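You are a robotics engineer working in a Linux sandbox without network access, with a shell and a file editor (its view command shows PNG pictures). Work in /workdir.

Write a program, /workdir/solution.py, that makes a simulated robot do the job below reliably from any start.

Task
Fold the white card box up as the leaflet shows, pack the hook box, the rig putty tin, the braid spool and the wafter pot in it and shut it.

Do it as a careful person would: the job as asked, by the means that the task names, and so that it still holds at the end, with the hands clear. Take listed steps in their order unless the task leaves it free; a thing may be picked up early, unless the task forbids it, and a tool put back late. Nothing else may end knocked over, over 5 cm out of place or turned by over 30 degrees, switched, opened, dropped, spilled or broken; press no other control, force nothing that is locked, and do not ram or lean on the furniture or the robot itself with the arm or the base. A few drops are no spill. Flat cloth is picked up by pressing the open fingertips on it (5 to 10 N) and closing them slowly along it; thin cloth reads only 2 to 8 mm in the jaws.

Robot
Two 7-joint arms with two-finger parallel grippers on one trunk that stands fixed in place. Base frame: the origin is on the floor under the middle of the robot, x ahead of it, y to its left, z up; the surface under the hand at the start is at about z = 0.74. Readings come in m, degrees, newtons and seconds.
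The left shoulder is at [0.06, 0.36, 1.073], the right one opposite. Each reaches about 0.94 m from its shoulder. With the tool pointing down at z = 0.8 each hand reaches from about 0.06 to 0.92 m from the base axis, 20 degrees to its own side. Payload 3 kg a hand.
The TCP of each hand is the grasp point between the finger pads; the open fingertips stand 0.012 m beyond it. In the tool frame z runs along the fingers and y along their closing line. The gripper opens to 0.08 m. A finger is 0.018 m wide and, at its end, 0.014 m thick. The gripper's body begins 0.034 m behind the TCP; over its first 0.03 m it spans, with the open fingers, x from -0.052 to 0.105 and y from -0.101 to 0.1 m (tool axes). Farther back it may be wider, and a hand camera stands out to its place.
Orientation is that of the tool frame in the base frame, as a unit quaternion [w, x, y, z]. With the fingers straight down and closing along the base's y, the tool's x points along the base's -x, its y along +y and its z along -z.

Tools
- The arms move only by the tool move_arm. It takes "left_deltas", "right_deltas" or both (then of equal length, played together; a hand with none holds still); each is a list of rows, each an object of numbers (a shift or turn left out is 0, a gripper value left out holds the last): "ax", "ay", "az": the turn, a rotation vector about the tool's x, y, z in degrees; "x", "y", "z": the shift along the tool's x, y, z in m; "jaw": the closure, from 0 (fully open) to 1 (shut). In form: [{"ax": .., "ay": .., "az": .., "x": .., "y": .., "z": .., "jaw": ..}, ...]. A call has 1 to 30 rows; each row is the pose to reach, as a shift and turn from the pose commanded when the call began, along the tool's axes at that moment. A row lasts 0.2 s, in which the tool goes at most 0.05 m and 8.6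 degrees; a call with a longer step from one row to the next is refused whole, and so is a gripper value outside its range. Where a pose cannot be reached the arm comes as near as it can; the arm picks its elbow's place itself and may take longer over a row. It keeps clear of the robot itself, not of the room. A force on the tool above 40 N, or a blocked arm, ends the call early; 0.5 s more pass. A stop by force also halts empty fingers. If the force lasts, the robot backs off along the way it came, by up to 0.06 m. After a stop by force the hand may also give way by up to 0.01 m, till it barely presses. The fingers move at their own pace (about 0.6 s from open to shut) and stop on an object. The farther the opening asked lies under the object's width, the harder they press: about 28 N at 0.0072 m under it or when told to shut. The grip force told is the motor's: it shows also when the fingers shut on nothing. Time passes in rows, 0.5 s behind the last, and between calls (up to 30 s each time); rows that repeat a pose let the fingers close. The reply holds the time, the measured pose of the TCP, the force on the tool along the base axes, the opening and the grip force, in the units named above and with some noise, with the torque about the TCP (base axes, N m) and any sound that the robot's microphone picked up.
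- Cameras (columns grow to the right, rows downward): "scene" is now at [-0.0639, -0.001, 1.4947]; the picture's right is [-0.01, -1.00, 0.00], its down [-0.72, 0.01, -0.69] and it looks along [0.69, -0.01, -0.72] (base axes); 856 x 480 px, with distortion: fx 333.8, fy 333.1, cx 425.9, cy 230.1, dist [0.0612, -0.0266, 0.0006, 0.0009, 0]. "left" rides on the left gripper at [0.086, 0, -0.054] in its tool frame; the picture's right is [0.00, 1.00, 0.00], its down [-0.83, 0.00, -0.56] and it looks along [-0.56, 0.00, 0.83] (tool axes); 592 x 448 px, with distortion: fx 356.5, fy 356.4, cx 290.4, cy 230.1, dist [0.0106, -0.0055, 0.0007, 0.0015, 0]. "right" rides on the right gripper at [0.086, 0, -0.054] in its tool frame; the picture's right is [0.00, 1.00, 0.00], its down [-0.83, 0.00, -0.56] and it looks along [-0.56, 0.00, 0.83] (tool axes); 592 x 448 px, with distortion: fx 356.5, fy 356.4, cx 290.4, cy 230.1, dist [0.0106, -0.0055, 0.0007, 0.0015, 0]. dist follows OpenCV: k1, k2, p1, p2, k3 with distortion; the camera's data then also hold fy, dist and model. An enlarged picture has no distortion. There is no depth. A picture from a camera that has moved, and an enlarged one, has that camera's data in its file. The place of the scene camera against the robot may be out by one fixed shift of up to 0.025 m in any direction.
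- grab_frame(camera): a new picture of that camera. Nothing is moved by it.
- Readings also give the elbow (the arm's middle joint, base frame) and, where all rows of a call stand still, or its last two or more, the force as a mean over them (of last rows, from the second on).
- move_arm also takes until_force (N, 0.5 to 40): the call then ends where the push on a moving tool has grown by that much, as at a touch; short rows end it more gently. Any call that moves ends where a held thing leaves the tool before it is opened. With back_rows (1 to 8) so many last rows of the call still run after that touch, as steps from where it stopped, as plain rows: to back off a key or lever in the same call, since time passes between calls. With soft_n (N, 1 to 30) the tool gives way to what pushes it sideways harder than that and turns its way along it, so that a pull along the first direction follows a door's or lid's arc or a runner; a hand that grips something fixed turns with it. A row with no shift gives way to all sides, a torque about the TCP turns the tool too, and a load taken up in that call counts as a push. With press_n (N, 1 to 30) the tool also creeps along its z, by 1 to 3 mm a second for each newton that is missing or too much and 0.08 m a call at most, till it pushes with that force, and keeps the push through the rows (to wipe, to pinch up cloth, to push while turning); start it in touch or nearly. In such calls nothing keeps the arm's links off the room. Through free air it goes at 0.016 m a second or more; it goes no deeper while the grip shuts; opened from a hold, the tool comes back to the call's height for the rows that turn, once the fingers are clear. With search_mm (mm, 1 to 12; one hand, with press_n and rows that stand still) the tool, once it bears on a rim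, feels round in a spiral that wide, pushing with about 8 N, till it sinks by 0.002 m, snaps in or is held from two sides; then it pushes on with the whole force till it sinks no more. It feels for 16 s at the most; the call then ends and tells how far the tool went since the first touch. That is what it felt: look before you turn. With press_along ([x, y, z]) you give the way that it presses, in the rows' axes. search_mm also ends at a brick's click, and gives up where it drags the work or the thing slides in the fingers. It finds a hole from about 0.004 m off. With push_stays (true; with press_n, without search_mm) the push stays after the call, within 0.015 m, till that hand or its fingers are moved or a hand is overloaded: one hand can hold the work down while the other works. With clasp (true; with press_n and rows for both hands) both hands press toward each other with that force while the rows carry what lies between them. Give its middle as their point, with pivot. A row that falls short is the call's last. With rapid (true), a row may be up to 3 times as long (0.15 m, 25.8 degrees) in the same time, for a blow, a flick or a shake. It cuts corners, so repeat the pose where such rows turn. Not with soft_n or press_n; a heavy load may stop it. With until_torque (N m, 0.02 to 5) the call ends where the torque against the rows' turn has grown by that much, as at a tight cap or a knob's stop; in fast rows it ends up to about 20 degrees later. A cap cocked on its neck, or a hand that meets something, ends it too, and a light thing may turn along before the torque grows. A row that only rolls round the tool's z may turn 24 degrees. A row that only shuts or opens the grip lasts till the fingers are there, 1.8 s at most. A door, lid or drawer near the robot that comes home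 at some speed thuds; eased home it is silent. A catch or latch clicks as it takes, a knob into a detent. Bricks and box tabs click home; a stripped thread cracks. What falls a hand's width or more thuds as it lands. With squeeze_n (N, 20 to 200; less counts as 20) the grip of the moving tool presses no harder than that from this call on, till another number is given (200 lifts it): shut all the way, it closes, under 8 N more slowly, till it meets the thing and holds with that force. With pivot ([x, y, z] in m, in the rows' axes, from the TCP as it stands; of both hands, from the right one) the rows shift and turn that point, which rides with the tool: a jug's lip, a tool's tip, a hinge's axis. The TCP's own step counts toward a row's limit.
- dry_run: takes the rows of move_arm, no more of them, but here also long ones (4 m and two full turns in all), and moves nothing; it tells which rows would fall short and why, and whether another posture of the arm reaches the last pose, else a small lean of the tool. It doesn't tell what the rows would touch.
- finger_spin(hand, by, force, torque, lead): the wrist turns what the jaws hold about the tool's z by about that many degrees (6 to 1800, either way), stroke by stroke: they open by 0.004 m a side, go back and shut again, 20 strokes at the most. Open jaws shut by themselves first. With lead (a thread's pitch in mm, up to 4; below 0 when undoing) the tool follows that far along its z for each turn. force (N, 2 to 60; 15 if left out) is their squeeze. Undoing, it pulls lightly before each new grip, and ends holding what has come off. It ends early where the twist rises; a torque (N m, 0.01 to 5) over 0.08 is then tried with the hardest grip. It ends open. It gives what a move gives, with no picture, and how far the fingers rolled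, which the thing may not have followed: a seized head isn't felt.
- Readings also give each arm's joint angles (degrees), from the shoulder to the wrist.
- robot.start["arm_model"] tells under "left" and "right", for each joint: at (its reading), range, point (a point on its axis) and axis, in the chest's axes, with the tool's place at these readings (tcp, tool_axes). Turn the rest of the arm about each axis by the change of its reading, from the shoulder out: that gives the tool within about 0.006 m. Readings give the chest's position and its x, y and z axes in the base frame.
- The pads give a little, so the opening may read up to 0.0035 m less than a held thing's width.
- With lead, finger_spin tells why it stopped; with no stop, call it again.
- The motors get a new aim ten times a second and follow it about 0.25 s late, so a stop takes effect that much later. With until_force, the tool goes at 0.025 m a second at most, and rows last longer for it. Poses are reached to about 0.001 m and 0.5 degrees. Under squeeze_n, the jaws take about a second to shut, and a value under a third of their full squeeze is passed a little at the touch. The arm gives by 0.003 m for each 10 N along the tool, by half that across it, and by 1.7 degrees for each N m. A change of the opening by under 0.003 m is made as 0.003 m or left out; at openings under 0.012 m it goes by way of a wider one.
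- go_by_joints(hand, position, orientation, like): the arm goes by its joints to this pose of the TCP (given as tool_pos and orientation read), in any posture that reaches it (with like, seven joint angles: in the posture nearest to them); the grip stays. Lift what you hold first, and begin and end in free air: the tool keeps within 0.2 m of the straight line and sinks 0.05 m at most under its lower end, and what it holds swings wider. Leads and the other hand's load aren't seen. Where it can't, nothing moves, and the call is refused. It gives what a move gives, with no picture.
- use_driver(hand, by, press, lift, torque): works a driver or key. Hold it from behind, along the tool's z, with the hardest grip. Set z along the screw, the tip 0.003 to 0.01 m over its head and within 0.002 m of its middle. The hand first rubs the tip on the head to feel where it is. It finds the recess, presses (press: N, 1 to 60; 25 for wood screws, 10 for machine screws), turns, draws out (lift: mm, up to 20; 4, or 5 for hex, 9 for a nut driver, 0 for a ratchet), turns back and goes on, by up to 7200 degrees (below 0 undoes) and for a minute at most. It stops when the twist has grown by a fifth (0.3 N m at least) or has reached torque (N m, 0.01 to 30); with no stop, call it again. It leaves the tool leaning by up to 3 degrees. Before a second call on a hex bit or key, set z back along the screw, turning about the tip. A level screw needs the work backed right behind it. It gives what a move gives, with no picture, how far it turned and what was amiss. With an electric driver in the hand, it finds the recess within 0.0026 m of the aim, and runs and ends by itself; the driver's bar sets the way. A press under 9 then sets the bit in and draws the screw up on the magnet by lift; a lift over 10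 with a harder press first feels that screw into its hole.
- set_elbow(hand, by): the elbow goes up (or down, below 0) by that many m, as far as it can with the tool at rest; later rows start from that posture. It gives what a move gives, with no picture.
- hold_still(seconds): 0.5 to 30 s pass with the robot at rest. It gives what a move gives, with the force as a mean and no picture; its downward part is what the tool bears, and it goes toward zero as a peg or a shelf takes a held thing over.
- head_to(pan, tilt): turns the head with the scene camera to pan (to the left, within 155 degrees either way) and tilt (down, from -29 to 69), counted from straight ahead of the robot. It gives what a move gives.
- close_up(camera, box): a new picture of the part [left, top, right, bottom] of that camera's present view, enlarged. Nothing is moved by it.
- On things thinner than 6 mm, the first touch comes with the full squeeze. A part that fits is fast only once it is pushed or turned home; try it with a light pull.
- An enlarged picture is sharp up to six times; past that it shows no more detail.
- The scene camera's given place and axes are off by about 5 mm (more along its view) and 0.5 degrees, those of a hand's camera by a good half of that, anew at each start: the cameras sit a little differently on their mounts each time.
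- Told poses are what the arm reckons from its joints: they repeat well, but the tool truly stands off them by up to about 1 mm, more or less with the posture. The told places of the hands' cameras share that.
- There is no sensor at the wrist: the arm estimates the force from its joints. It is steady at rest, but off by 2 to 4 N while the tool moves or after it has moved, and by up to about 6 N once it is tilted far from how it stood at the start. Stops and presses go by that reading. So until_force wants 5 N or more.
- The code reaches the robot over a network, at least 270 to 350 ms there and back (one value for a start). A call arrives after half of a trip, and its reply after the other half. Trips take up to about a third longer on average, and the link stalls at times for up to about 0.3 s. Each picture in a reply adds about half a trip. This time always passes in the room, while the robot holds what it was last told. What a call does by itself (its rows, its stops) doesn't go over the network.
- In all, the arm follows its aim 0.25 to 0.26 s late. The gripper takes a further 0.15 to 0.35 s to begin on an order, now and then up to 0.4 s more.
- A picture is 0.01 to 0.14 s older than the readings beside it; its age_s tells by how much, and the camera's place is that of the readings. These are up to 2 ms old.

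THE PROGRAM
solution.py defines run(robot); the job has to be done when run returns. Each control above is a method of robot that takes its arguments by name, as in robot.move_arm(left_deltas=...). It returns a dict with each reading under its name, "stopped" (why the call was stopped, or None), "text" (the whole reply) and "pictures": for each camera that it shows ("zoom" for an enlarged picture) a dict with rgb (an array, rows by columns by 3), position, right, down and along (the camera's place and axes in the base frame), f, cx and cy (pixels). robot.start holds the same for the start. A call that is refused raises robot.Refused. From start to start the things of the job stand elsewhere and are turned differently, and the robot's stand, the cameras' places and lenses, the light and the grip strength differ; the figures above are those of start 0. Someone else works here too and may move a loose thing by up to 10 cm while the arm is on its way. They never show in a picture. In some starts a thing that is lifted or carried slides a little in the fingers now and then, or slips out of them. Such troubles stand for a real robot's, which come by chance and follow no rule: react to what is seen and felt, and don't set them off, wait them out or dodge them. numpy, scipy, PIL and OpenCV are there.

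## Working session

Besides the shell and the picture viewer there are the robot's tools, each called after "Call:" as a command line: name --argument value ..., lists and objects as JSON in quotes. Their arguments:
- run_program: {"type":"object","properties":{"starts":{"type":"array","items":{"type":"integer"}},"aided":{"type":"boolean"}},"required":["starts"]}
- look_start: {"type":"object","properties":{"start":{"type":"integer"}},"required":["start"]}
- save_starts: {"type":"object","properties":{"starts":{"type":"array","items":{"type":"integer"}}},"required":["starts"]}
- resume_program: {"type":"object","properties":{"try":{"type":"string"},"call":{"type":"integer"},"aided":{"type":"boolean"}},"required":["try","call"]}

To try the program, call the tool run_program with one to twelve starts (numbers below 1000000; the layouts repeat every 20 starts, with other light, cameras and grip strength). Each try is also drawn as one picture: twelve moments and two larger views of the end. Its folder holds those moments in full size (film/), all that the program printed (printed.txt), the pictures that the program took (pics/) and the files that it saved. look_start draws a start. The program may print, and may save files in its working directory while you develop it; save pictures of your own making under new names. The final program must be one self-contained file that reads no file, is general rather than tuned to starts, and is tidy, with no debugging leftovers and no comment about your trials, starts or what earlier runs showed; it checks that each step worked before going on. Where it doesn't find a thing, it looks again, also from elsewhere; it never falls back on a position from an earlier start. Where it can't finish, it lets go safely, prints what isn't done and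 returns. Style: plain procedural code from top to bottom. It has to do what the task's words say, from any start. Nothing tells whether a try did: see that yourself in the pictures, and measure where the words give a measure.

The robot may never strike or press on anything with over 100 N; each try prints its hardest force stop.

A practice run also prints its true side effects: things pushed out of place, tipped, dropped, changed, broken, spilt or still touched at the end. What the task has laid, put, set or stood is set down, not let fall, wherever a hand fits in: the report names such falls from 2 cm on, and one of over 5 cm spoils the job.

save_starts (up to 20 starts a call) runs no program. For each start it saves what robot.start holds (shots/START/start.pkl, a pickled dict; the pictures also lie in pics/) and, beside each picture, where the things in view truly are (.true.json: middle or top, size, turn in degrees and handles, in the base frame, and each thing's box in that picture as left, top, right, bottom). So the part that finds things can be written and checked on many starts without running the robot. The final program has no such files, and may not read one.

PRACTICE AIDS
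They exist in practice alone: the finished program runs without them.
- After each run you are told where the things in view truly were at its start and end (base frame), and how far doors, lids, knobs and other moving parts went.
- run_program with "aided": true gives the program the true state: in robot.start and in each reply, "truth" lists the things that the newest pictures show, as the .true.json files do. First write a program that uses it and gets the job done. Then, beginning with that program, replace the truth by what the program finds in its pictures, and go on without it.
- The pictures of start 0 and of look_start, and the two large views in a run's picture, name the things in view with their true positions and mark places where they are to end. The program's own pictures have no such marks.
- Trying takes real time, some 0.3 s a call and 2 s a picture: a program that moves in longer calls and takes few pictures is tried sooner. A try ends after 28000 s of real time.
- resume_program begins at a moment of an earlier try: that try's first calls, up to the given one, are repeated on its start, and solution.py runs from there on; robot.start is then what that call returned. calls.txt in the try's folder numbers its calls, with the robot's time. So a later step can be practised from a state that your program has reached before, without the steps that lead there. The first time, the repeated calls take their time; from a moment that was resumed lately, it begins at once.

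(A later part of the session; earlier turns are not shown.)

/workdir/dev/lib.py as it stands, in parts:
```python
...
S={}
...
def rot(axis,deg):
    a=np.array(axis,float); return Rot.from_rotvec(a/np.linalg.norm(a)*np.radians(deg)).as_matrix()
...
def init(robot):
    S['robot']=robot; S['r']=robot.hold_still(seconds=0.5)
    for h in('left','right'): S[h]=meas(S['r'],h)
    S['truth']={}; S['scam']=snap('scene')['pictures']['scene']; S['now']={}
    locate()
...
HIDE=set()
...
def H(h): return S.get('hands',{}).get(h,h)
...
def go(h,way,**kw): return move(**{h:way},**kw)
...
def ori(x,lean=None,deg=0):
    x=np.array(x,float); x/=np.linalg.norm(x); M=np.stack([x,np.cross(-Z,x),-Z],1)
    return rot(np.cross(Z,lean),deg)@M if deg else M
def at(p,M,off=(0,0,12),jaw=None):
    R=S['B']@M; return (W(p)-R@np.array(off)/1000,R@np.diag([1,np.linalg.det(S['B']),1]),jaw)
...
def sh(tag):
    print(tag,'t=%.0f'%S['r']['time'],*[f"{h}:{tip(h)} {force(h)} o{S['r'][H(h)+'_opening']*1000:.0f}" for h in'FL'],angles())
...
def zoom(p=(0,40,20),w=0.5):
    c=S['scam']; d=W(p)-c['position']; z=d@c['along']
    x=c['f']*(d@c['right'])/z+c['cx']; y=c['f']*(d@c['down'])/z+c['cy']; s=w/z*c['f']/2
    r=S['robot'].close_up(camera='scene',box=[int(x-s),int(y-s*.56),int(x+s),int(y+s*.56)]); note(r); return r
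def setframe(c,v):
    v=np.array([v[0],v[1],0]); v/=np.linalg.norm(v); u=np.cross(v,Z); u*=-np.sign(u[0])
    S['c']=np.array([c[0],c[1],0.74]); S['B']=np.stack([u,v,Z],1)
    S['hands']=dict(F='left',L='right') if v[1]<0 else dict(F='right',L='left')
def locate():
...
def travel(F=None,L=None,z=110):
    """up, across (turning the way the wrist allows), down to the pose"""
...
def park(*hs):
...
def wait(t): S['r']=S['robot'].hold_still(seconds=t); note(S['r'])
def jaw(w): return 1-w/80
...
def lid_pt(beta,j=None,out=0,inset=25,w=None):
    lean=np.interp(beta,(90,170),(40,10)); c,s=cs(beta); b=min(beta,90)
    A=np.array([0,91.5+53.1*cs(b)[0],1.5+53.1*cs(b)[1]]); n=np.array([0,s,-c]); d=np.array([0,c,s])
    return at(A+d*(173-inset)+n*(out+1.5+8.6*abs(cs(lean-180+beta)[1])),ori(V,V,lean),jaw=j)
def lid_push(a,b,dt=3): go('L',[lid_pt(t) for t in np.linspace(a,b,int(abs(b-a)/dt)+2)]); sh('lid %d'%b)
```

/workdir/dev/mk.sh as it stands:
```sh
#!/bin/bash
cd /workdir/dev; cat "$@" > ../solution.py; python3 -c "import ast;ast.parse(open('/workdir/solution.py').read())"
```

Call:
resume_program --try "047_start0" --call 247 --aided true

```text
start 0: the program ran to its end; ended at 692 s after 42 calls; force stops 0; side effects: none; picture: runs/048_start0/film.png
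truly, at the start (base frame, m): white card box middle [0.614, 0.031, 0.741], turned 167.0 degrees; hook box middle [0.766, -0.426, 0.749], turned 150.0 degrees; white card box inside top [0.614, 0.029, 0.743], turned 167.0 degrees; rig putty tin middle [0.815, -0.316, 0.749], turned 7.0 degrees; braid spool middle [0.492, 0.287, 0.749], turned -140.0 degrees; wafter pot middle [0.818, 0.241, 0.753], turned 23.0 degrees; white card box right front ear middle [0.521, 0.173, 0.741], turned to -0.0 degrees (shut 90.0, open 0.0); white card box right side middle [0.494, 0.059, 0.741], turned to 0.0 degrees (shut 90.0, open 0.0); white card box wall top middle [0.648, 0.175, 0.741], turned to -0.0 degrees (shut 90.0, open 0.0); white card box front wall middle [0.641, 0.146, 0.741], turned to -0.0 degrees (shut 90.0, open 0.0); white card box inner wall middle [0.655, 0.204, 0.741], turned to -0.0 degrees (shut 90.0, open 0.0); white card box left lid wing middle [0.67, -0.223, 0.741], turned to 0.0 degrees (shut 90.0, open 0.0); white card box lid middle [0.561, -0.194, 0.741], turned to 0.0 degrees (shut 90.0, open 0.0); white card box lid flap middle [0.536, -0.3, 0.741], turned to 0.0 degrees (shut 90.0, open 0.0); white card box left back ear middle [0.707, -0.112, 0.741], turned to 0.0 degrees (shut 90.0, open 0.0); white card box back wall middle [0.587, -0.084, 0.741], turned to -0.0 degrees (shut 90.0, open 0.0)
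truly, at the end (base frame, m): white card box middle [0.5, -0.001, 0.741], turned -180.0 degrees; hook box middle [0.766, -0.426, 0.749], turned 150.0 degrees; white card box inside top [0.5, -0.003, 0.743], turned -180.0 degrees; rig putty tin middle [0.815, -0.316, 0.749], turned 7.0 degrees; braid spool middle [0.492, 0.287, 0.749], turned -140.0 degrees; wafter pot middle [0.818, 0.241, 0.753], turned 23.0 degrees; white card box lid flap middle [0.501, -0.301, 0.812], turned to 101.3 degrees (shut 90.0, open 0.0); white card box lid middle [0.5, -0.228, 0.767], turned to 16.4 degrees (shut 90.0, open 0.0); white card box right lid wing middle [0.41, -0.226, 0.788], turned to 95.6 degrees (shut 90.0, open 0.0); white card box left lid wing middle [0.591, -0.225, 0.788], turned to 93.9 degrees (shut 90.0, open 0.0); white card box back wall middle [0.5, -0.119, 0.742], turned to 0.6 degrees (shut 90.0, open 0.0); white card box wall top middle [0.499, 0.088, 0.795], turned to 80.4 degrees (shut 90.0, open 0.0); white card box front wall middle [0.499, 0.091, 0.768], turned to 89.5 degrees (shut 90.0, open 0.0); white card box inner wall middle [0.499, 0.084, 0.77], turned to 98.7 degrees (shut 90.0, open 0.0); white card box right back ear middle [0.432, -0.093, 0.769], turned to 83.7 degrees (shut 90.0, open 0.0); white card box left back ear middle [0.568, -0.092, 0.769], turned to 84.1 degrees (shut 90.0, open 0.0)
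truly, parts that move: white card box right front ear turns from 90 (shut) to 0 (open) degrees: -0 at the start, -0 to 89.6 on the way, 89.6 at the end; white card box right side turns from 90 (shut) to 0 (open) degrees: 0 at the start, 0 to 89 on the way, 88.9 at the end; white card box wall top turns from 90 (shut) to 0 (open) degrees: -0 at the start, -0 to 81.6 on the way, 80.4 at the end; white card box front wall turns from 90 (shut) to 0 (open) degrees: -0 at the start, -0 to 89.6 on the way, 89.5 at the end; white card box inner wall turns from 90 (shut) to 0 (open) degrees: -0 at the start, -0 to 99.1 on the way, 98.7 at the end; white card box left lid wing turns from 90 (shut) to 0 (open) degrees: 0 at the start, 0 to 158.6 on the way, 93.9 at the end; white card box lid turns from 90 (shut) to 0 (open) degrees: 0 at the start, 0 to 40.7 on the way, 16.4 at the end; white card box lid flap turns from 90 (shut) to 0 (open) degrees: 0 at the start, 0 to 169.8 on the way, 101.3 at the end
moved [0. 0.] yaw 0.0
pinched t=607 F:[ -0.5 -88.   29.6] [0.4 0.4 0.6] o10 L:[-33.  505.1 148.4] [ 0.3  2.6 -0.1] o0 lbe=84 ls=89 lf=101 rbe=84 rs=89
moved [0.  1.2] yaw -0.0
stop [  0.1 -94.2  13. ] F [ 0.8  0.8 -0.5] llw=94 ls=89 lf=101 rlw=96 rs=89
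flap t=637 F:[   0.1 -102.1   10.3] [ 0.4  0.8 -0.9] o80 L:[ -0.9 314.9  17.4] [-0.8  3.  -0.2] o3 llw=94 ls=89 lf=98 rlw=96 rs=89
20 t=640 F:[   0.2 -103.2   10.4] [-0.  -2.4 -0.8] o80 L:[  0.1 293.5  92.4] [-0.3  6.2 -1.3] o3 llw=94 ls=89 lid=12 lf=96 rlw=96 rs=89
50 t=643 F:[   0.3 -102.    10.5] [ 0.2 -0.6 -0.6] o80 L:[  0.1 219.7 180.3] [1.1 5.7 1.3] o3 llw=94 ls=89 lid=40 lf=91 rlw=96 rs=89
rel t=651 F:[   0.2 -101.8   10.4] [ 0.3  1.  -0.6] o80 L:[ -0.  251.8 162.5] [ 0.2  3.2 -1.5] o44 llw=94 ls=89 lid=12 lf=93 rlw=96 rs=89
under t=662 F:[   0.2 -102.1   10.5] [-0.3  1.3 -0.9] o80 L:[ -0.2 277.5  78.1] [-0.9  2.3 -0.9] o50 llw=94 ls=89 lid=13 lf=121 rlw=96 rs=89
lid 60 t=666 F:[   0.3 -101.9   10.4] [ 0.1  1.5 -0.9] o80 L:[ -0.3 200.8 170.3] [-1.6  1.9 -2.3] o50 llw=94 ls=89 lid=17 lf=101 rlw=96 rs=89
lid 90 t=669 F:[   0.3 -101.9   10.5] [ 0.1  1.4 -0.7] o80 L:[  0.1  99.5 202. ] [-1.1  2.4 -2.1] o50 lbe=84 ls=89 lid=17 rbe=84 rs=89
lid 105 t=671 F:[   0.2 -101.9   10.5] [ 0.   1.5 -0.7] o80 L:[  0.5  60.3 198.6] [-0.6  2.7 -1.2] o50 lbe=84 ls=89 lid=17 rbe=84 rs=89
lid 45 t=680 F:[   0.3 -102.    10.5] [-0.2  1.2 -1.1] o80 L:[ -0.4 240.9 136. ] [-0.4 -0.7 -1.4] o50 llw=94 ls=89 lid=17 lf=101 rlw=96 rs=89
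joints L [ 98.3 -42.2 -94.8   4.5  57.4 -20.2 -40. ] [-0.2 -1.  -0.1  0.   1.2 -0.8 -0.9] None
moved [ 0.4 -1.6] yaw -0.2
back wall t=691 F:[  -2.6 -359.5  147.8] [-0.2  0.5  1. ] o0 L:[  0.6 361.2 148.6] [-0.2  1.1 -0.7] o0 lbe=84 llw=94 lid=16 lf=101 rbe=84 rlw=96
```

```bash
cd /workdir; cat >> dev/lib.py <<'EOF'
def grip_side(su=-1,v=-20,press=4,lean=12):
    M=ori(-V,-V,lean); q=np.array([97*su,v,32.])
    travel(F=at(q+35*Z,M,jaw=jaw(44)),z=90); go('F',[at(q,M)],step=8); go('F',[at(q,M,jaw=1)]*6+[at(q-press*Z,M)]*3); sh('side held'); return q,M
def let_side(q,M): go('F',[at(q,M)]+[at(q,M,jaw=jaw(40))]*5+[at(q+45*Z,M)])
def tow(x,y):
    q,M=grip_side(press=0)
    c0,v0=S['c'].copy(),S['B'][:,1].copy(); c1=np.array([x,y*-np.sign(v0[1]),0.74]); v1=V*np.sign(v0[1]); w=[]
    for t in np.linspace(0,1,int(np.linalg.norm(c1-c0)/0.015)+4)[1:]:
        setframe(c0+(c1-c0)*t,v0+(v1-v0)*t); w.append(at(q,M))
    go('F',w+w[-1:]*2); let_side(q,M)
def lid_lift(top=55,alpha=98):
    hinge=np.array([0,91.5,1.5]); M0=ori(U,-V,alpha-90); d=-M0[:,2]
    def P(b,j=None,r=17,short=0):
        R=rot(U,b); return at(hinge+R@(V*(226-short)+d*r),R@M0,jaw=j)
    travel(L=P(0,jaw(44),60),z=90); go('L',[P(0)],step=8); go('L',[P(0,1)]*6); sh('flap')
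    for a,b in((0,20),(20,top)):
        go('L',[P(t,short=-min(t/4,1)) for t in np.linspace(a,b,11)[1:]]); sh(b)
    print(S['r'][H('L')+'_joint angles'])
    wait(4); rest=top*0.55
    go('L',[P(t) for t in np.linspace(top,rest,8)[1:]]+[P(rest,jaw(44))]*5+[P(rest,r=70)]); sh('rel'); print(S['r'][H('L')+'_joint angles'])
EOF
cat > dev/e24.py <<'EOF'

def main(robot):
    init(robot); zoom(); locate(); HIDE.update(('fw','lfe','rfe'))
    tow(0.50,0.0); park('F'); zoom(); locate()
    g=grip_side(); lid_lift()
    p=lid_pt(25,jaw(50),inset=-25); travel(L=p,z=230); print(S['r'][H('L')+'_joint angles']); go('L',[lid_pt(25)],step=8); sh('under')
    lid_push(25,60); lid_push(60,90); lid_push(90,105); wait(5); zoom((0,50,100),0.6); print(S['r'][H('L')+'_joint angles']); lid_push(105,45,6)
    go('L',[lid_pt(45,inset=-30,out=10)]); let_side(*g); park('F','L'); zoom((0,50,100),0.6); locate(); sh('back wall')
EOF
dev/mk.sh lib.py e24.py
```

```text
(no output)
```

Call:
resume_program --try "047_start0" --call 247 --aided true

```text
start 0: the program ran to its end; ended at 701 s after 45 calls; force stops 0; side effects: none; picture: runs/049_start0/film.png
truly, at the start (base frame, m): white card box middle [0.614, 0.031, 0.741], turned 167.0 degrees; hook box middle [0.766, -0.426, 0.749], turned 150.0 degrees; white card box inside top [0.614, 0.029, 0.743], turned 167.0 degrees; rig putty tin middle [0.815, -0.316, 0.749], turned 7.0 degrees; braid spool middle [0.492, 0.287, 0.749], turned -140.0 degrees; wafter pot middle [0.818, 0.241, 0.753], turned 23.0 degrees; white card box right front ear middle [0.521, 0.173, 0.741], turned to -0.0 degrees (shut 90.0, open 0.0); white card box right side middle [0.494, 0.059, 0.741], turned to 0.0 degrees (shut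 90.0, open 0.0); white card box wall top middle [0.648, 0.175, 0.741], turned to -0.0 degrees (shut 90.0, open 0.0); white card box front wall middle [0.641, 0.146, 0.741], turned to -0.0 degrees (shut 90.0, open 0.0); white card box inner wall middle [0.655, 0.204, 0.741], turned to -0.0 degrees (shut 90.0, open 0.0); white card box left lid wing middle [0.67, -0.223, 0.741], turned to 0.0 degrees (shut 90.0, open 0.0); white card box lid middle [0.561, -0.194, 0.741], turned to 0.0 degrees (shut 90.0, open 0.0); white card box lid flap middle [0.536, -0.3, 0.741], turned to 0.0 degrees (shut 90.0, open 0.0); white card box left back ear middle [0.707, -0.112, 0.741], turned to 0.0 degrees (shut 90.0, open 0.0); white card box back wall middle [0.587, -0.084, 0.741], turned to -0.0 degrees (shut 90.0, open 0.0)
truly, at the end (base frame, m): white card box middle [0.502, 0.0, 0.741], turned -180.0 degrees; hook box middle [0.766, -0.426, 0.749], turned 150.0 degrees; white card box inside top [0.502, -0.002, 0.743], turned -180.0 degrees; rig putty tin middle [0.815, -0.316, 0.749], turned 7.0 degrees; braid spool middle [0.492, 0.287, 0.749], turned -140.0 degrees; wafter pot middle [0.818, 0.241, 0.753], turned 23.0 degrees; white card box lid flap middle [0.503, -0.301, 0.817], turned to 101.3 degrees (shut 90.0, open 0.0); white card box lid middle [0.502, -0.227, 0.777], turned to -1.3 degrees (shut 90.0, open 0.0); white card box right lid wing middle [0.412, -0.226, 0.797], turned to 95.6 degrees (shut 90.0, open 0.0); white card box left lid wing middle [0.593, -0.225, 0.797], turned to 93.9 degrees (shut 90.0, open 0.0); white card box back wall middle [0.502, -0.117, 0.749], turned to 15.3 degrees (shut 90.0, open 0.0); white card box wall top middle [0.501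, 0.088, 0.795], turned to 81.5 degrees (shut 90.0, open 0.0); white card box front wall middle [0.501, 0.092, 0.768], turned to 89.5 degrees (shut 90.0, open 0.0); white card box inner wall middle [0.501, 0.085, 0.769], turned to 97.6 degrees (shut 90.0, open 0.0); white card box right back ear middle [0.434, -0.092, 0.769], turned to 84.1 degrees (shut 90.0, open 0.0); white card box left back ear middle [0.569, -0.091, 0.768], turned to 84.6 degrees (shut 90.0, open 0.0)
truly, parts that move: white card box right front ear turns from 90 (shut) to 0 (open) degrees: -0 at the start, -0 to 89.6 on the way, 89.6 at the end; white card box right side turns from 90 (shut) to 0 (open) degrees: 0 at the start, 0 to 88.9 on the way, 88.9 at the end; white card box wall top turns from 90 (shut) to 0 (open) degrees: -0 at the start, -0 to 81.6 on the way, 81.5 at the end; white card box front wall turns from 90 (shut) to 0 (open) degrees: -0 at the start, -0 to 89.5 on the way, 89.5 at the end; white card box inner wall turns from 90 (shut) to 0 (open) degrees: -0 at the start, -0 to 97.6 on the way, 97.6 at the end; white card box left lid wing turns from 90 (shut) to 0 (open) degrees: 0 at the start, 0 to 94 on the way, 93.9 at the end; white card box lid turns from 90 (shut) to 0 (open) degrees: 0 at the start, -1.9 to 11.3 on the way, -1.3 at the end; white card box lid flap turns from 90 (shut) to 0 (open) degrees: 0 at the start, 0 to 136.2 on the way, 101.3 at the end
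moved [0. 0.] yaw 0.0
side held t=607 F:[-97.6 -20.1  32.4] [1.  0.2 0.4] o3 L:[-33.4 504.8 148.1] [ 0.2  1.7 -0.5] o0 iw=98 lbe=84 ls=89 lf=101 rbe=84 rs=89 wt=82
moved [-1.1  0.6] yaw -0.2
side held t=631 F:[-97.1 -20.   32.1] [ 3.7 -1.1  8.6] o3 L:[  2.5 359.6 148.3] [ 0.   0.9 -0.2] o0 iw=98 lbe=84 ls=90 lf=101 rbe=84 rs=89 wt=82
flap t=641 F:[-97.3 -19.7  32.1] [ 3.3 -0.6  8.4] o3 L:[ -0.1 315.5  18.3] [-1.   2.3 -0.7] o3 iw=98 lbe=84 llw=94 ls=90 lf=98 rlw=96 wt=82
20 t=644 F:[-97.7 -19.4  32.1] [1.6 1.5 7.9] o3 L:[ -0.6 296.6  93.7] [ 0.2  2.4 -3.8] o3 bw=13 iw=98 lbe=84 llw=94 ls=90 lid=9 lf=96 rlw=96 wt=82
55 t=647 F:[-97.5 -18.9  32.1] [0.5 3.4 8.4] o3 L:[  0.1 206.5 194.5] [ 1.4  4.5 -3. ] o3 bw=46 iw=98 lbe=87 llw=94 ls=90 lid=11 lf=95 rlw=96 wt=82
[-6.0, 31.2, 49.3, 115.8, -58.3, 105.7, 68.7]
rel t=656 F:[-97.7 -19.9  32. ] [1.2 0.1 8.3] o3 L:[  0.3 242.7 170.3] [ 1.2  2.8 -0.1] o44 bw=13 iw=98 lbe=85 llw=94 ls=90 lid=-2 lf=98 rlw=96 wt=82
[-30.9, 17.2, 59.8, 131.3, -50.2, 72.9, 60.1]
[4.8, 13.7, -12.0, 140.4, 60.1, 51.5, -146.8]
under t=668 F:[-97.8 -19.8  32. ] [1.2 0.5 8.2] o3 L:[ -0.6 277.1  77.3] [-1.6  4.4 -0.6] o50 bw=14 iw=98 lbe=85 llw=94 ls=90 lid=-2 lf=136 rlw=96 wt=82
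lid 60 t=671 F:[-97.8 -19.8  32. ] [0.9 1.1 7. ] o3 L:[ -0.  199.8 169.5] [-0.7  3.2 -1.9] o50 bw=16 iw=98 lbe=85 llw=94 ls=90 lid=-1 lf=101 rlw=96 wt=82
lid 90 t=675 F:[-97.8 -19.8  32. ] [1.3 0.9 7.7] o3 L:[  0.1  99.7 202.4] [-1.1  1.3 -0.7] o50 bw=16 iw=98 lbe=85 ls=90 lid=-1 rbe=84 rs=89 wt=82
lid 105 t=677 F:[-97.8 -19.8  32. ] [1.1 0.7 7. ] o3 L:[  0.2  59.7 198.5] [-0.8  1.1 -0.6] o50 bw=16 iw=98 lbe=85 ls=90 lid=-1 rbe=84 rs=89 wt=82
[23.0, 4.1, 6.1, 137.1, 58.1, 35.3, -109.1]
lid 45 t=687 F:[-97.8 -19.7  32. ] [ 1.6 -0.1  8.1] o3 L:[ -0.3 240.5 135.8] [-1.5 -0.1 -0.4] o50 bw=16 iw=98 lbe=85 llw=94 ls=90 lid=-1 lf=101 rlw=96 wt=82
joints L [ 99.3 -42.2 -95.7   4.5  57.5 -20.6 -40. ] [ 0.  -1.  -0.1  0.   1.1 -0.7 -0.8] None
moved [-0.5 -0.2] yaw -0.1
back wall t=700 F:[  -0.1 -360.   147.7] [ 1.2 -0.   0.2] o0 L:[  2.7 360.1 148.6] [-0.4  0.7 -1.7] o0 bw=15 iw=98 lbe=85 llw=94 lid=-1 lf=101 rbe=84 rlw=96 wt=82
```

```bash
cd /workdir; ls; ls dev; cat dev/lib.py
```

```text
dev
pics
runs
shots
solution.py
start0
e1.py
e10.py
e11.py
e12.py
e13.py
e14.py
e15.py
e16.py
e17.py
e18.py
e19.py
e2.py
e20.py
e21.py
e22.py
e23.py
e24.py
e3.py
e4.py
e5.py
e6.py
e7.py
e8.py
e9.py
fake.py
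kin.py
lib.py
mk.sh
mont.py
ortho.py
orthoall.py
import numpy as np, cv2
from scipy.spatial.transform import Rotation as Rot
np.set_printoptions(precision=1,suppress=True,linewidth=160)
S={}
class Stop(Exception): pass
def run(robot):
    try: main(robot)
    except Stop: zoom(); sh('STOP')
U,V,Z=np.eye(3)
def q2R(q): return Rot.from_quat([q[1],q[2],q[3],q[0]]).as_matrix()
def rot(axis,deg):
    a=np.array(axis,float); return Rot.from_rotvec(a/np.linalg.norm(a)*np.radians(deg)).as_matrix()
def meas(r,h): return np.array(r[h+'_tool_pos']),q2R(r[h+'_orientation'])
def init(robot):
    S['robot']=robot; S['r']=robot.hold_still(seconds=0.5)
    for h in('left','right'): S[h]=meas(S['r'],h)
    S['truth']={}; S['scam']=snap('scene')['pictures']['scene']; S['now']={}
    locate()
def note(r):
    if 'truth' in r:
        S['now']={t['name'].replace('white card box ',''):t for t in r['truth']}; S['truth'].update(S['now'])
def short(n): return ''.join(w[0] for w in n.split()) if ' ' in n else n
HIDE=set()
def angles(): return " ".join(f"{short(n)}={t[chr(110)+chr(111)+chr(119)]:.0f}" for n,t in sorted(S["now"].items()) if "now" in t and abs(t["now"])>0.9 and short(n) not in HIDE)
def ang(n): return S['truth'][n]['now']
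def dense(start,way,step=0.03,turn=7):
    out=[];p0,R0=start
    for w in way:
        p,R=np.array(w[0],float),w[1]; j=w[2] if len(w)>2 else None
        rv=Rot.from_matrix(R0.T@R).as_rotvec()
        n=max(1,int(np.ceil(max(np.linalg.norm(p-p0)/step,np.degrees(np.linalg.norm(rv))/turn)-1e-6)))
        for k in range(1,n+1): out.append((p0+(p-p0)*k/n,R0@Rot.from_rotvec(rv*k/n).as_matrix(),j))
        p0,R0=p,R
    return out
def rows(h,seq):
    p0,R0=S[h]; out=[]
    for p,R,j in seq:
        d=R0.T@(p-p0); a=np.degrees(Rot.from_matrix(R0.T@R).as_rotvec())
        row=dict(x=float(d[0]),y=float(d[1]),z=float(d[2]),ax=float(a[0]),ay=float(a[1]),az=float(a[2]))
        if j is not None: row['jaw']=float(j)
        out.append(row)
    return out
def H(h): return S.get('hands',{}).get(h,h)
def move(F=None,L=None,step=30,turn=8,**kw):
    seqs={H(h):dense(S[H(h)],w,step/1000,turn) for h,w in(('F',F),('L',L)) if w}
    n=max(len(s) for s in seqs.values())
    for s in seqs.values(): s+= [s[-1]]*(n-len(s))
    for i in range(0,n,30):
        r=S['robot'].move_arm(**{h+'_deltas':rows(h,s[i:i+30]) for h,s in seqs.items()},**kw)
        S['r']=r; note(r)
        for h,s in seqs.items():
            S[h]=s[i:i+30][-1][:2]
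            if r['stopped'] or np.linalg.norm(meas(r,h)[0]-S[h][0])>0.02:
                print('RESYNC',h,(meas(r,h)[0]-S[h][0])*1000,r['stopped'],[l[:250] for l in r['text'].split('\n') if 'reach' in l]); S[h]=meas(r,h); raise Stop
        for l in r['text'].split('\n'):
            if not l.startswith(('time','left_','right_','left joints','right joints','chest','head','stops so far')): print('TEXT',l[:300])
        if r['stopped']: break
    return r
def go(h,way,**kw): return move(**{h:way},**kw)
def snap(cam):
    r=S['robot'].grab_frame(camera=H(cam)); note(r); return r
def W(p): return S['c']+S['B']@np.array(p,float)/1000
def inbox(p): return S['B'].T@(np.array(p)-S['c'])*1000
def ori(x,lean=None,deg=0):
    x=np.array(x,float); x/=np.linalg.norm(x); M=np.stack([x,np.cross(-Z,x),-Z],1)
    return rot(np.cross(Z,lean),deg)@M if deg else M
def at(p,M,off=(0,0,12),jaw=None):
    R=S['B']@M; return (W(p)-R@np.array(off)/1000,R@np.diag([1,np.linalg.det(S['B']),1]),jaw)
def tip(h,off=(0,0,12)):
    p,R=meas(S['r'],H(h)); return inbox(p+R@np.diag([1,np.linalg.det(S['B']),1])@np.array(off)/1000)
def force(h): return S['B'].T@np.array(S['r'][H(h)+'_wrist_force'])
def sh(tag):
    print(tag,'t=%.0f'%S['r']['time'],*[f"{h}:{tip(h)} {force(h)} o{S['r'][H(h)+'_opening']*1000:.0f}" for h in'FL'],angles())
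def s1(tag,h,off=(0,0,12)): print(tag,tip(h,off),'F',force(h),angles())
def zoom(p=(0,40,20),w=0.5):
    c=S['scam']; d=W(p)-c['position']; z=d@c['along']
    x=c['f']*(d@c['right'])/z+c['cx']; y=c['f']*(d@c['down'])/z+c['cy']; s=w/z*c['f']/2
    r=S['robot'].close_up(camera='scene',box=[int(x-s),int(y-s*.56),int(x+s),int(y+s*.56)]); note(r); return r
def setframe(c,v):
    v=np.array([v[0],v[1],0]); v/=np.linalg.norm(v); u=np.cross(v,Z); u*=-np.sign(u[0])
    S['c']=np.array([c[0],c[1],0.74]); S['B']=np.stack([u,v,Z],1)
    S['hands']=dict(F='left',L='right') if v[1]<0 else dict(F='right',L='left')
def locate():
    T=S['now'] or S['truth']; b=S['truth']['white card box']; a=np.radians(b['yaw'])
    P=[(0,0)]; Q=[b['centre'][:2]]
    for n,p in(('left side',(-96.5,0)),('right side',(96.5,0)),('front wall',(0,-91.5)),('back wall',(0,91.5))):
        if n in T: P.append(p); Q.append(T[n]['pivot'][:2])
    if 'back wall' in T and T['back wall']['now']<2:
        for n,p in(('lid',(0,144.6)),('lid flap',(0,317.5))):
            if n in T: P.append(p); Q.append(T[n]['pivot'][:2])
    P=np.array(P)/1000; Q=np.array(Q); p=P-P.mean(0); q=Q-Q.mean(0)
    a=np.arctan2((p[:,0]*q[:,1]-p[:,1]*q[:,0]).sum()+0.004*np.sin(a),(p*q).sum()+0.004*np.cos(a))
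    R=rot(Z,np.degrees(a))[:2,:2]; c=Q.mean(0)-R@P.mean(0)
    if 'c' in S: print('moved',inbox([*c,0.74])[:2],'yaw %.1f'%np.degrees(np.arcsin(S['B'][:2,0]@R[:,1])))
    setframe(c,R[:,1])
def cs(d): return np.cos(np.radians(d)),np.sin(np.radians(d))
def yaw_of(R): return np.degrees(np.arctan2(-R[1,0],-R[0,0]))
def travel(F=None,L=None,z=110):
    """up, across (turning the way the wrist allows), down to the pose"""
    ways={}
    for h,w in(('F',F),('L',L)):
        if not w: continue
        p0,R0=S[H(h)]; p1,R1=w[:2]; lo=-295 if H(h)=='left' else -65
        y0,y1=[(yaw_of(R)-lo)%360 for R in(R0,R1)]
        top=0.752+z/1000; a=np.array([*p0[:2],max(p0[2],top)]); b=np.array([*p1[:2],max(p1[2],top)])
        mid=rot(Z,yaw_of(R0)+(y1-y0)/2)@np.diag([-1.,1,-1])
        ways[h]=[[(a,R0)],[((a+b)/2,mid,w[2]),(b,R1,w[2])] if abs(y1-y0)>100 else [(b,R1,w[2])],[w]]
    for k in range(3): move(**{h:w[k] for h,w in ways.items()},step=40 if k<2 else 10)
def drag(x,y):
    M=ori(U); pf,pl=np.array([0,-40,0]),np.array([0,240,0])
    travel(F=at(pf+10*Z,M,jaw=1),L=at(pl+10*Z,M,jaw=1))
    move(F=[at(pf-1*Z,M)],L=[at(pl-1*Z,M)],step=4)
    c0,v0=S['c'].copy(),S['B'][:,1].copy(); c1=np.array([x,y*-np.sign(v0[1]),0.74]); v1=V*np.sign(v0[1])
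    f,l=[],[]
    for t in np.linspace(0,1,21)[1:]:
        setframe(c0+(c1-c0)*t,v0+(v1-v0)*t); f.append(at(pf-1*Z,M)); l.append(at(pl-1*Z,M))
    move(F=f,L=l); move(F=[at(pf+30*Z,M)],L=[at(pl+30*Z,M)])
def low(M,e=None,half=13.3):
    """the lowest corner of the fingertips, on the face that looks against e"""
    x=-8.6*np.sign(M[2,0]) if abs(M[2,0])>0.01 else 0
    return np.array([x,0 if e is None else -half*np.sign(M[:,1]@e),12])
def down(h,p):
    d=inbox([0.06,0.36 if H(h)=='left' else -0.36,0.74])-p; d[2]=0
    return 0.4*d/np.linalg.norm(d)-Z
def hold(h,p,cam,jaw=0,depth=9,z=110,lean=0):
    M=ori(cam,cam,lean); p=np.array([p[0],p[1],3.]); off=low(M)
    travel(**{h:at(p+8*Z,M,off,jaw=jaw)},z=z); go(h,[at(p,M,off),at(p+depth*down(h,p),M,off)],step=3); s1('hold',h,off)
def lift(h,d=25):
    p,R=S[H(h)]; go(h,[(p+Z*d/1000,R)])
def outer(e,cam,lean=15,w=14):
    M=ori(cam,cam,lean); return M,low(M,e,13.3+w/2)
def bite(h,hp,e,L,cam,a,b,pre=8,lean=15,dth=6):
    M,off=outer(e,cam,lean); hp=np.array([hp[0],hp[1],0.]); zb=-0.5 if a==0 else 1.5; c0,s0=cs(a)
    if a==0:
        way=[at(hp+e*(L+5)+z*Z,M,off) for z in(3,1.8,0.9,0.2,zb)]
        way+=[at(hp+e*(L-d)+zb*Z,M,off) for d in np.arange(-3.7,pre,1.3)]
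    else: way=[at(hp+e*(L*c0-d)+zb*Z,M,off) for d in(-8,-4,0,pre/2)]
    way+=[at(hp+e*(L*c0-pre)+zb*Z,M,off)]
    for th in np.linspace(a,b,int(round((b-a)/dth))+1)[1:]:
        c,s=cs(th); way.append(at(hp+e*(L*c-pre+th*0.05)+(L*(s-s0)+zb)*Z,M,off))
    way+=[at(hp+e*(L*c)+(L*(s-s0)-5)*Z,M,off),at(hp+e*(L+8)+4*Z,M,off)]
    go(h,way,step=12); s1(' bite',h,off)
def crack(h,hp,e,L,cam,pre=7,lean=15,z=110):
    M,off=outer(e,cam,lean)
    travel(**{h:at(np.array([hp[0],hp[1],6])+e*(L+7),M,off,jaw(14))},z=z)
    bite(h,hp,e,L,cam,0,30,pre,lean); bite(h,hp,e,L,cam,6,54,pre,lean)
def bend_pt(hp,e,L,th):
    c,s=cs(th); r=L-8-5*min(th/45,1)
    return np.array([hp[0],hp[1],1.5])+e*(r*c+1.5*s)+Z*(r*s-1.5*c*(th>90))
def bend(h,hp,e,L,cam,a,b,lean=15):
    M,off=outer(e,cam,lean)
    go(h,[at(bend_pt(hp,e,L,th),M,off) for th in np.linspace(a,b,int(abs(b-a)/5)+2)],step=5); s1(' bend %.0f'%b,h,off)

def park(*hs):
    w={h:(np.array([0.5,0.36 if H(h)=='left' else -0.36,0.90]),rot(Z,-90 if H(h)=='left' else 90)@np.diag([-1.,1,-1]),1) for h in hs}
    travel(**w)
    for h in hs:
        d=np.array(S['r'][H(h)+'_joint angles'])-HOME
        if np.abs(d).max()>6:
            q=Rot.from_matrix(w[h][1]).as_quat()
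            S['r']=r=S['robot'].go_by_joints(hand=H(h),position=w[h][0].tolist(),orientation=[q[3],*q[:3]],like=HOME)
            print('joints',h,d,np.array(r[H(h)+'_joint angles'])-HOME,r['stopped']); S[H(h)]=w[h][:2]
HOME=[-92.2,41.8,88.7,144.1,-57.5,52.2,-50.1]
def name(su,what):
    """truth name of the part on the side su (+1 = toward the robot)"""
    return ('right ' if su*np.linalg.det(S['B'])*SIGN>0 else 'left ')+what
SIGN=1
def side(su,peak=167):
    e=U*su
    hold('L',(-35*su,70),-e,depth=9,lean=0 if su>0 else -8)
    crack('F',(96.5*su,-10),e,53,-V)
    M,off=outer(e,-V); hp=(92.5*su,-75)
    go('F',[at((160*su,-75,4),M,off)])
    bend('F',hp,e,53,-V,0,peak-7); wait(6); bend('F',hp,e,53,-V,peak-7,50)
def wait(t): S['r']=S['robot'].hold_still(seconds=t); note(S['r'])
def jaw(w): return 1-w/80
def ear(h,su,sv,peak=144,z=30,r=44):
    hp=np.array([su*97.5,sv*88.2,z])
    def pt(th,j=None,du=0):
        c,s=cs(th); d=V*sv*c-U*su*s
        return at(hp+d*r+U*su*du,ori(d),jaw=j)
    travel(**{h:pt(0,jaw(40),4)},z=80)
    go(h,[pt(0,1,2),pt(0,1),pt(0,1),pt(0,1),pt(0,1)]); s1('pinch',h)
    go(h,[pt(t) for t in np.linspace(0,peak,20)[1:]]); wait(5); s1('ear',h)
    go(h,[pt(t) for t in np.linspace(peak,peak*0.6,9)[1:]]+[pt(peak*0.6,jaw(30))]*4); lift(h,45); s1(' rel',h)

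ROLL=((-106,20),(-98.5,38.6),(-88,55.6),(-74.4,70.5),(-58.6,82),(-41,90),(-22,94),(-3,94),(20,89),(36,78),(46,62),(51,50),(52,40),(50,30),(48,22))
def front_up():
    hold('L',(0,35),V,depth=8,lean=15)
    e=-V; hp=np.array([0,-91.5,0]); L=112; M,off=outer(e,U,0); pre=8
    travel(F=at(hp+e*(L+7)+6*Z,M,off,jaw(14))); zoom((0,-180,0),0.25); locate()
    go('F',[at(hp+e*(L+5)-0.5*Z,M,off),at(hp+e*(L-pre)-0.5*Z,M,off)],step=1.3); s1('in','F',off)
    go('F',[at(hp+e*(L*cs(th)[0]-pre)+(L*cs(th)[1]-0.5)*Z,M,off) for th in range(3,46,3)],step=7); s1('top','F',off)
    wait(3)
    go('F',[at(hp+e*90+55*Z,M,off),at(hp+e*120+20*Z,M,off)],step=8); s1('rel','F',off)
    go('F',[at((0,-91.5+v,z),M,off) for v,z in ROLL[:8]],step=6); wait(5); s1('up','F',off)
    go('F',[at((0,-91.5+v,z),M,off) for v,z in ROLL[7:2:-1]+((-110,70),)],step=12); s1('rel','F',off)
def slide(x,y,h='L',p=(0,200),cam=U):
    M=ori(cam); q=np.array([*p,3.-7])
    travel(**{h:at(q+15*Z,M,jaw=0)}); go(h,[at(q,M)],step=3); s1('press',h)
    c0,v0=S['c'].copy(),S['B'][:,1].copy(); c1=np.array([x,y*-np.sign(v0[1]),0.74]); v1=V*np.sign(v0[1]); w=[]
    for t in np.linspace(0,1,int(np.linalg.norm(c1-c0)/0.008)+4)[1:]:
        setframe(c0+(c1-c0)*t,v0+(v1-v0)*t); w.append(at(q,M))
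    go(h,w+w[-1:]*3); s1('slid',h); go(h,[at(q+30*Z,M)])
def bend2(h,hp,e,L,cam,a,b,lean=15,w=70):
    M,off=outer(e,cam,lean,w)
    go(h,[at(bend_pt(hp,e,L,th),M,off) for th in np.linspace(a,b,int(abs(b-a)/5)+2)],step=5); s1(' bend %.0f'%b,h,off)
def tow(x,y):
    M=ori(U); q=np.array([0,-88,30.])
    travel(F=at(q+35*Z,M,jaw=jaw(44))); go('F',[at(q,M)],step=8); go('F',[at(q,M,jaw=1)]*6); sh('pinched')
    c0,v0=S['c'].copy(),S['B'][:,1].copy(); c1=np.array([x,y*-np.sign(v0[1]),0.74]); v1=V*np.sign(v0[1]); w=[]
    for t in np.linspace(0,1,int(np.linalg.norm(c1-c0)/0.015)+4)[1:]:
        setframe(c0+(c1-c0)*t,v0+(v1-v0)*t); w.append(at(q,M))
    go('F',w+w[-1:]*2+[at(q,M,jaw=jaw(44))]*5+[at(q+45*Z,M)])
def fold(h,hp,hp2,e,L,cam,lean,peak,w=70):
    crack(h,hp,e,L,cam,lean=lean,z=80)
    M,off=outer(e,cam,lean,14); hp2=np.array([*hp2,0.])
    go(h,[at(hp2+e*(L+10)+5*Z,M,off)])
    ths=np.linspace(0,90,20); way=[]
    for th in ths:
        k=np.interp(th,(40,90),(14,w)); M,off=outer(e,cam,lean,k); way.append(at(bend_pt(hp2,e,L,th),M,off,jaw(k)))
    go(h,way); s1(' 90',h,off)
    bend2(h,hp2,e,L,cam,90,peak,lean,w); wait(6); sh('held'); zoom((0,230,20),0.4); bend2(h,hp2,e,L,cam,peak,70,lean,w)
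    park('F','L'); zoom((0,120,20),0.55); locate(); sh('done')
def backstop(gap=0):
    M=ori(-V,-V,20); off=(-8.6,0,12)
    travel(F=at((0,-93-15,13),M,off,jaw=0),z=90); go('F',[at((0,-93-gap,13),M,off)],step=4); s1('stop','F',off)
def lid_lift(top=50,alpha=98):
    hinge=np.array([0,91.5,1.5]); M0=ori(U,-V,alpha-90); d=-M0[:,2]
    def P(b,j=None,r=17,short=0):
        R=rot(U,b); return at(hinge+R@(V*(226-short)+d*r),R@M0,jaw=j)
    travel(L=P(0,jaw(44),60),z=90); go('L',[P(0)],step=8); go('L',[P(0,1)]*6); sh('flap')
    for a,b in((0,20),(20,top)):
        go('L',[P(t,short=min(t/4,4)) for t in np.linspace(a,b,11)[1:]]); sh(b)
    wait(4); rest=top*0.55
    go('L',[P(t,short=2) for t in np.linspace(top,rest,8)[1:]]+[P(rest,jaw(44))]*5+[P(rest,r=70)]); sh('rel')
def lid_pt(beta,j=None,out=0,inset=25,w=None):
    lean=np.interp(beta,(90,170),(40,10)); c,s=cs(beta); b=min(beta,90)
    A=np.array([0,91.5+53.1*cs(b)[0],1.5+53.1*cs(b)[1]]); n=np.array([0,s,-c]); d=np.array([0,c,s])
    return at(A+d*(173-inset)+n*(out+1.5+8.6*abs(cs(lean-180+beta)[1])),ori(V,V,lean),jaw=j)
def lid_push(a,b,dt=3): go('L',[lid_pt(t) for t in np.linspace(a,b,int(abs(b-a)/dt)+2)]); sh('lid %d'%b)
def grip_side(su=-1,v=-20,press=4,lean=12):
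    M=ori(-V,-V,lean); q=np.array([97*su,v,32.])
    travel(F=at(q+35*Z,M,jaw=jaw(44)),z=90); go('F',[at(q,M)],step=8); go('F',[at(q,M,jaw=1)]*6+[at(q-press*Z,M)]*3); sh('side held'); return q,M
def let_side(q,M): go('F',[at(q,M)]+[at(q,M,jaw=jaw(40))]*5+[at(q+45*Z,M)])
def tow(x,y):
    q,M=grip_side(press=0)
    c0,v0=S['c'].copy(),S['B'][:,1].copy(); c1=np.array([x,y*-np.sign(v0[1]),0.74]); v1=V*np.sign(v0[1]); w=[]
    for t in np.linspace(0,1,int(np.linalg.norm(c1-c0)/0.015)+4)[1:]:
        setframe(c0+(c1-c0)*t,v0+(v1-v0)*t); w.append(at(q,M))
    go('F',w+w[-1:]*2); let_side(q,M)
def lid_lift(top=55,alpha=98):
    hinge=np.array([0,91.5,1.5]); M0=ori(U,-V,alpha-90); d=-M0[:,2]
    def P(b,j=None,r=17,short=0):
        R=rot(U,b); return at(hinge+R@(V*(226-short)+d*r),R@M0,jaw=j)
    travel(L=P(0,jaw(44),60),z=90); go('L',[P(0)],step=8); go('L',[P(0,1)]*6); sh('flap')
    for a,b in((0,20),(20,top)):
        go('L',[P(t,short=-min(t/4,1)) for t in np.linspace(a,b,11)[1:]]); sh(b)
    print(S['r'][H('L')+'_joint angles'])
    wait(4); rest=top*0.55
    go('L',[P(t) for t in np.linspace(top,rest,8)[1:]]+[P(rest,jaw(44))]*5+[P(rest,r=70)]); sh('rel'); print(S['r'][H('L')+'_joint angles'])
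```

```bash
cd /workdir; for f in e18 e20 e21 e22 e24; do echo "=== $f"; cat dev/$f.py; done; cat dev/mk.sh
```

```text
=== e18

def main(robot):
    init(robot)
    drag(0.46,-0.01); park('F','L'); zoom(); locate()
    for su in(1,-1): side(su); park('F','L'); zoom(); locate()
    hold('L',(0,200),V,depth=8)
    for su in(1,-1): ear('F',su,-1)
    park('F','L'); zoom(); locate()
    hold('F',(0,-150),-V,depth=8)
    for su in(1,-1): ear('L',su,1)
    park('F','L'); zoom(); locate(); sh('back ears'); HIDE.update(('lbe','rbe'))
    front_up(); park('F','L'); zoom(); locate(); sh('front')
=== e20

def main(robot):
    init(robot); zoom(); locate(); HIDE.update(('lbe','rbe'))
    hold('L',(0,200),V,depth=8)
    e=-V; w=52; M,off=outer(e,U,0,w); u=0
    def P(v,z,j=None): return at((u,-91.5+v,z),M,off,j)
    def p0(th): c,s=cs(th); return P(-101*c-1.5*s,1.5+101*s-1.5*c)
    def p1(f):
        c,s=cs(f); cv=np.interp(f,(25,65),(1.8,-3)); return P(cv+48*s-1.5*c,54.5+48*c+1.5*s)
    def p2(f):
        c,s=cs(f); return P(13.3+3.9+27.8*c+1.5*s+f/30,54.5-27.8*s+1.5*c)
    travel(F=P(-85,72,jaw(w)),z=120)
    go('F',[p0(t) for t in range(45,91,5)],step=8); s1('up','F',off)
    for f in range(10,91,10):
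        go('F',[p1(f-5),p1(f)],step=5); s1(f,'F',off)
    for f in range(10,71,10):
        go('F',[p2(f-5),p2(f)],step=3); s1(90+f,'F',off)
    zoom((0,-80,40),0.3); snap('F')
    for k in (40,30,24,20,16,12,8,0):
        c=16.8-k/2 if k>=30 else 3.45
        go('F',[at((u,-91.5+c,27),M,jaw=jaw(k))]*3); sh(k)
    zoom((0,-80,40),0.3); snap('F')
    go('F',[at((u,-88,27),M,jaw=jaw(30))]*4); sh('open'); lift('F',60); park('F','L'); zoom((0,-40,40),0.35); sh(''); locate()
=== e21

def main(robot):
    init(robot); zoom(); locate(); HIDE.update(('lbe','rbe'))
    M=ori(U); u=0
    def G(z,k):
        try: go('F',[at((u,-88,z),M,jaw=jaw(k))]*3,step=3)
        except Stop: pass
        sh((z,k)); print(S['r']['left_gripper_force'])
    G(20,16); G(14,16); G(8,16); G(2,16); G(2,0); G(2,0); G(-1,0); snap('F')
    G(2,16); G(14,16)
    go('F',[at((u,-88,14),M,jaw=jaw(30))]*4); sh('open'); lift('F',60); park('F','L'); zoom((0,-40,40),0.35); sh(''); locate()
=== e22

def main(robot):
    init(robot); zoom(); locate(); HIDE.update(('lbe','rbe','fw','iw','wt','ls','rs','lfe','rfe'))
    park('F','L'); snap('scene')
    for su in(1,-1):
        hold('F',(-5*su,185),-V,depth=11,lean=20,jaw=jaw(66))
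        fold('L',(91.9*su,255),(89*su,260),U*su,46,V,18,162)
    hold('F',(0,195),-V,depth=11,lean=20)
    fold('L',(-38,317.5),(-38,315),V,45,-U,15,172)
=== e24

def main(robot):
    init(robot); zoom(); locate(); HIDE.update(('fw','lfe','rfe'))
    tow(0.50,0.0); park('F'); zoom(); locate()
    g=grip_side(); lid_lift()
    p=lid_pt(25,jaw(50),inset=-25); travel(L=p,z=230); print(S['r'][H('L')+'_joint angles']); go('L',[lid_pt(25)],step=8); sh('under')
    lid_push(25,60); lid_push(60,90); lid_push(90,105); wait(5); zoom((0,50,100),0.6); print(S['r'][H('L')+'_joint angles']); lid_push(105,45,6)
    go('L',[lid_pt(45,inset=-30,out=10)]); let_side(*g); park('F','L'); zoom((0,50,100),0.6); locate(); sh('back wall')
#!/bin/bash
cd /workdir/dev; cat "$@" > ../solution.py; python3 -c "import ast;ast.parse(open('/workdir/solution.py').read())"
```

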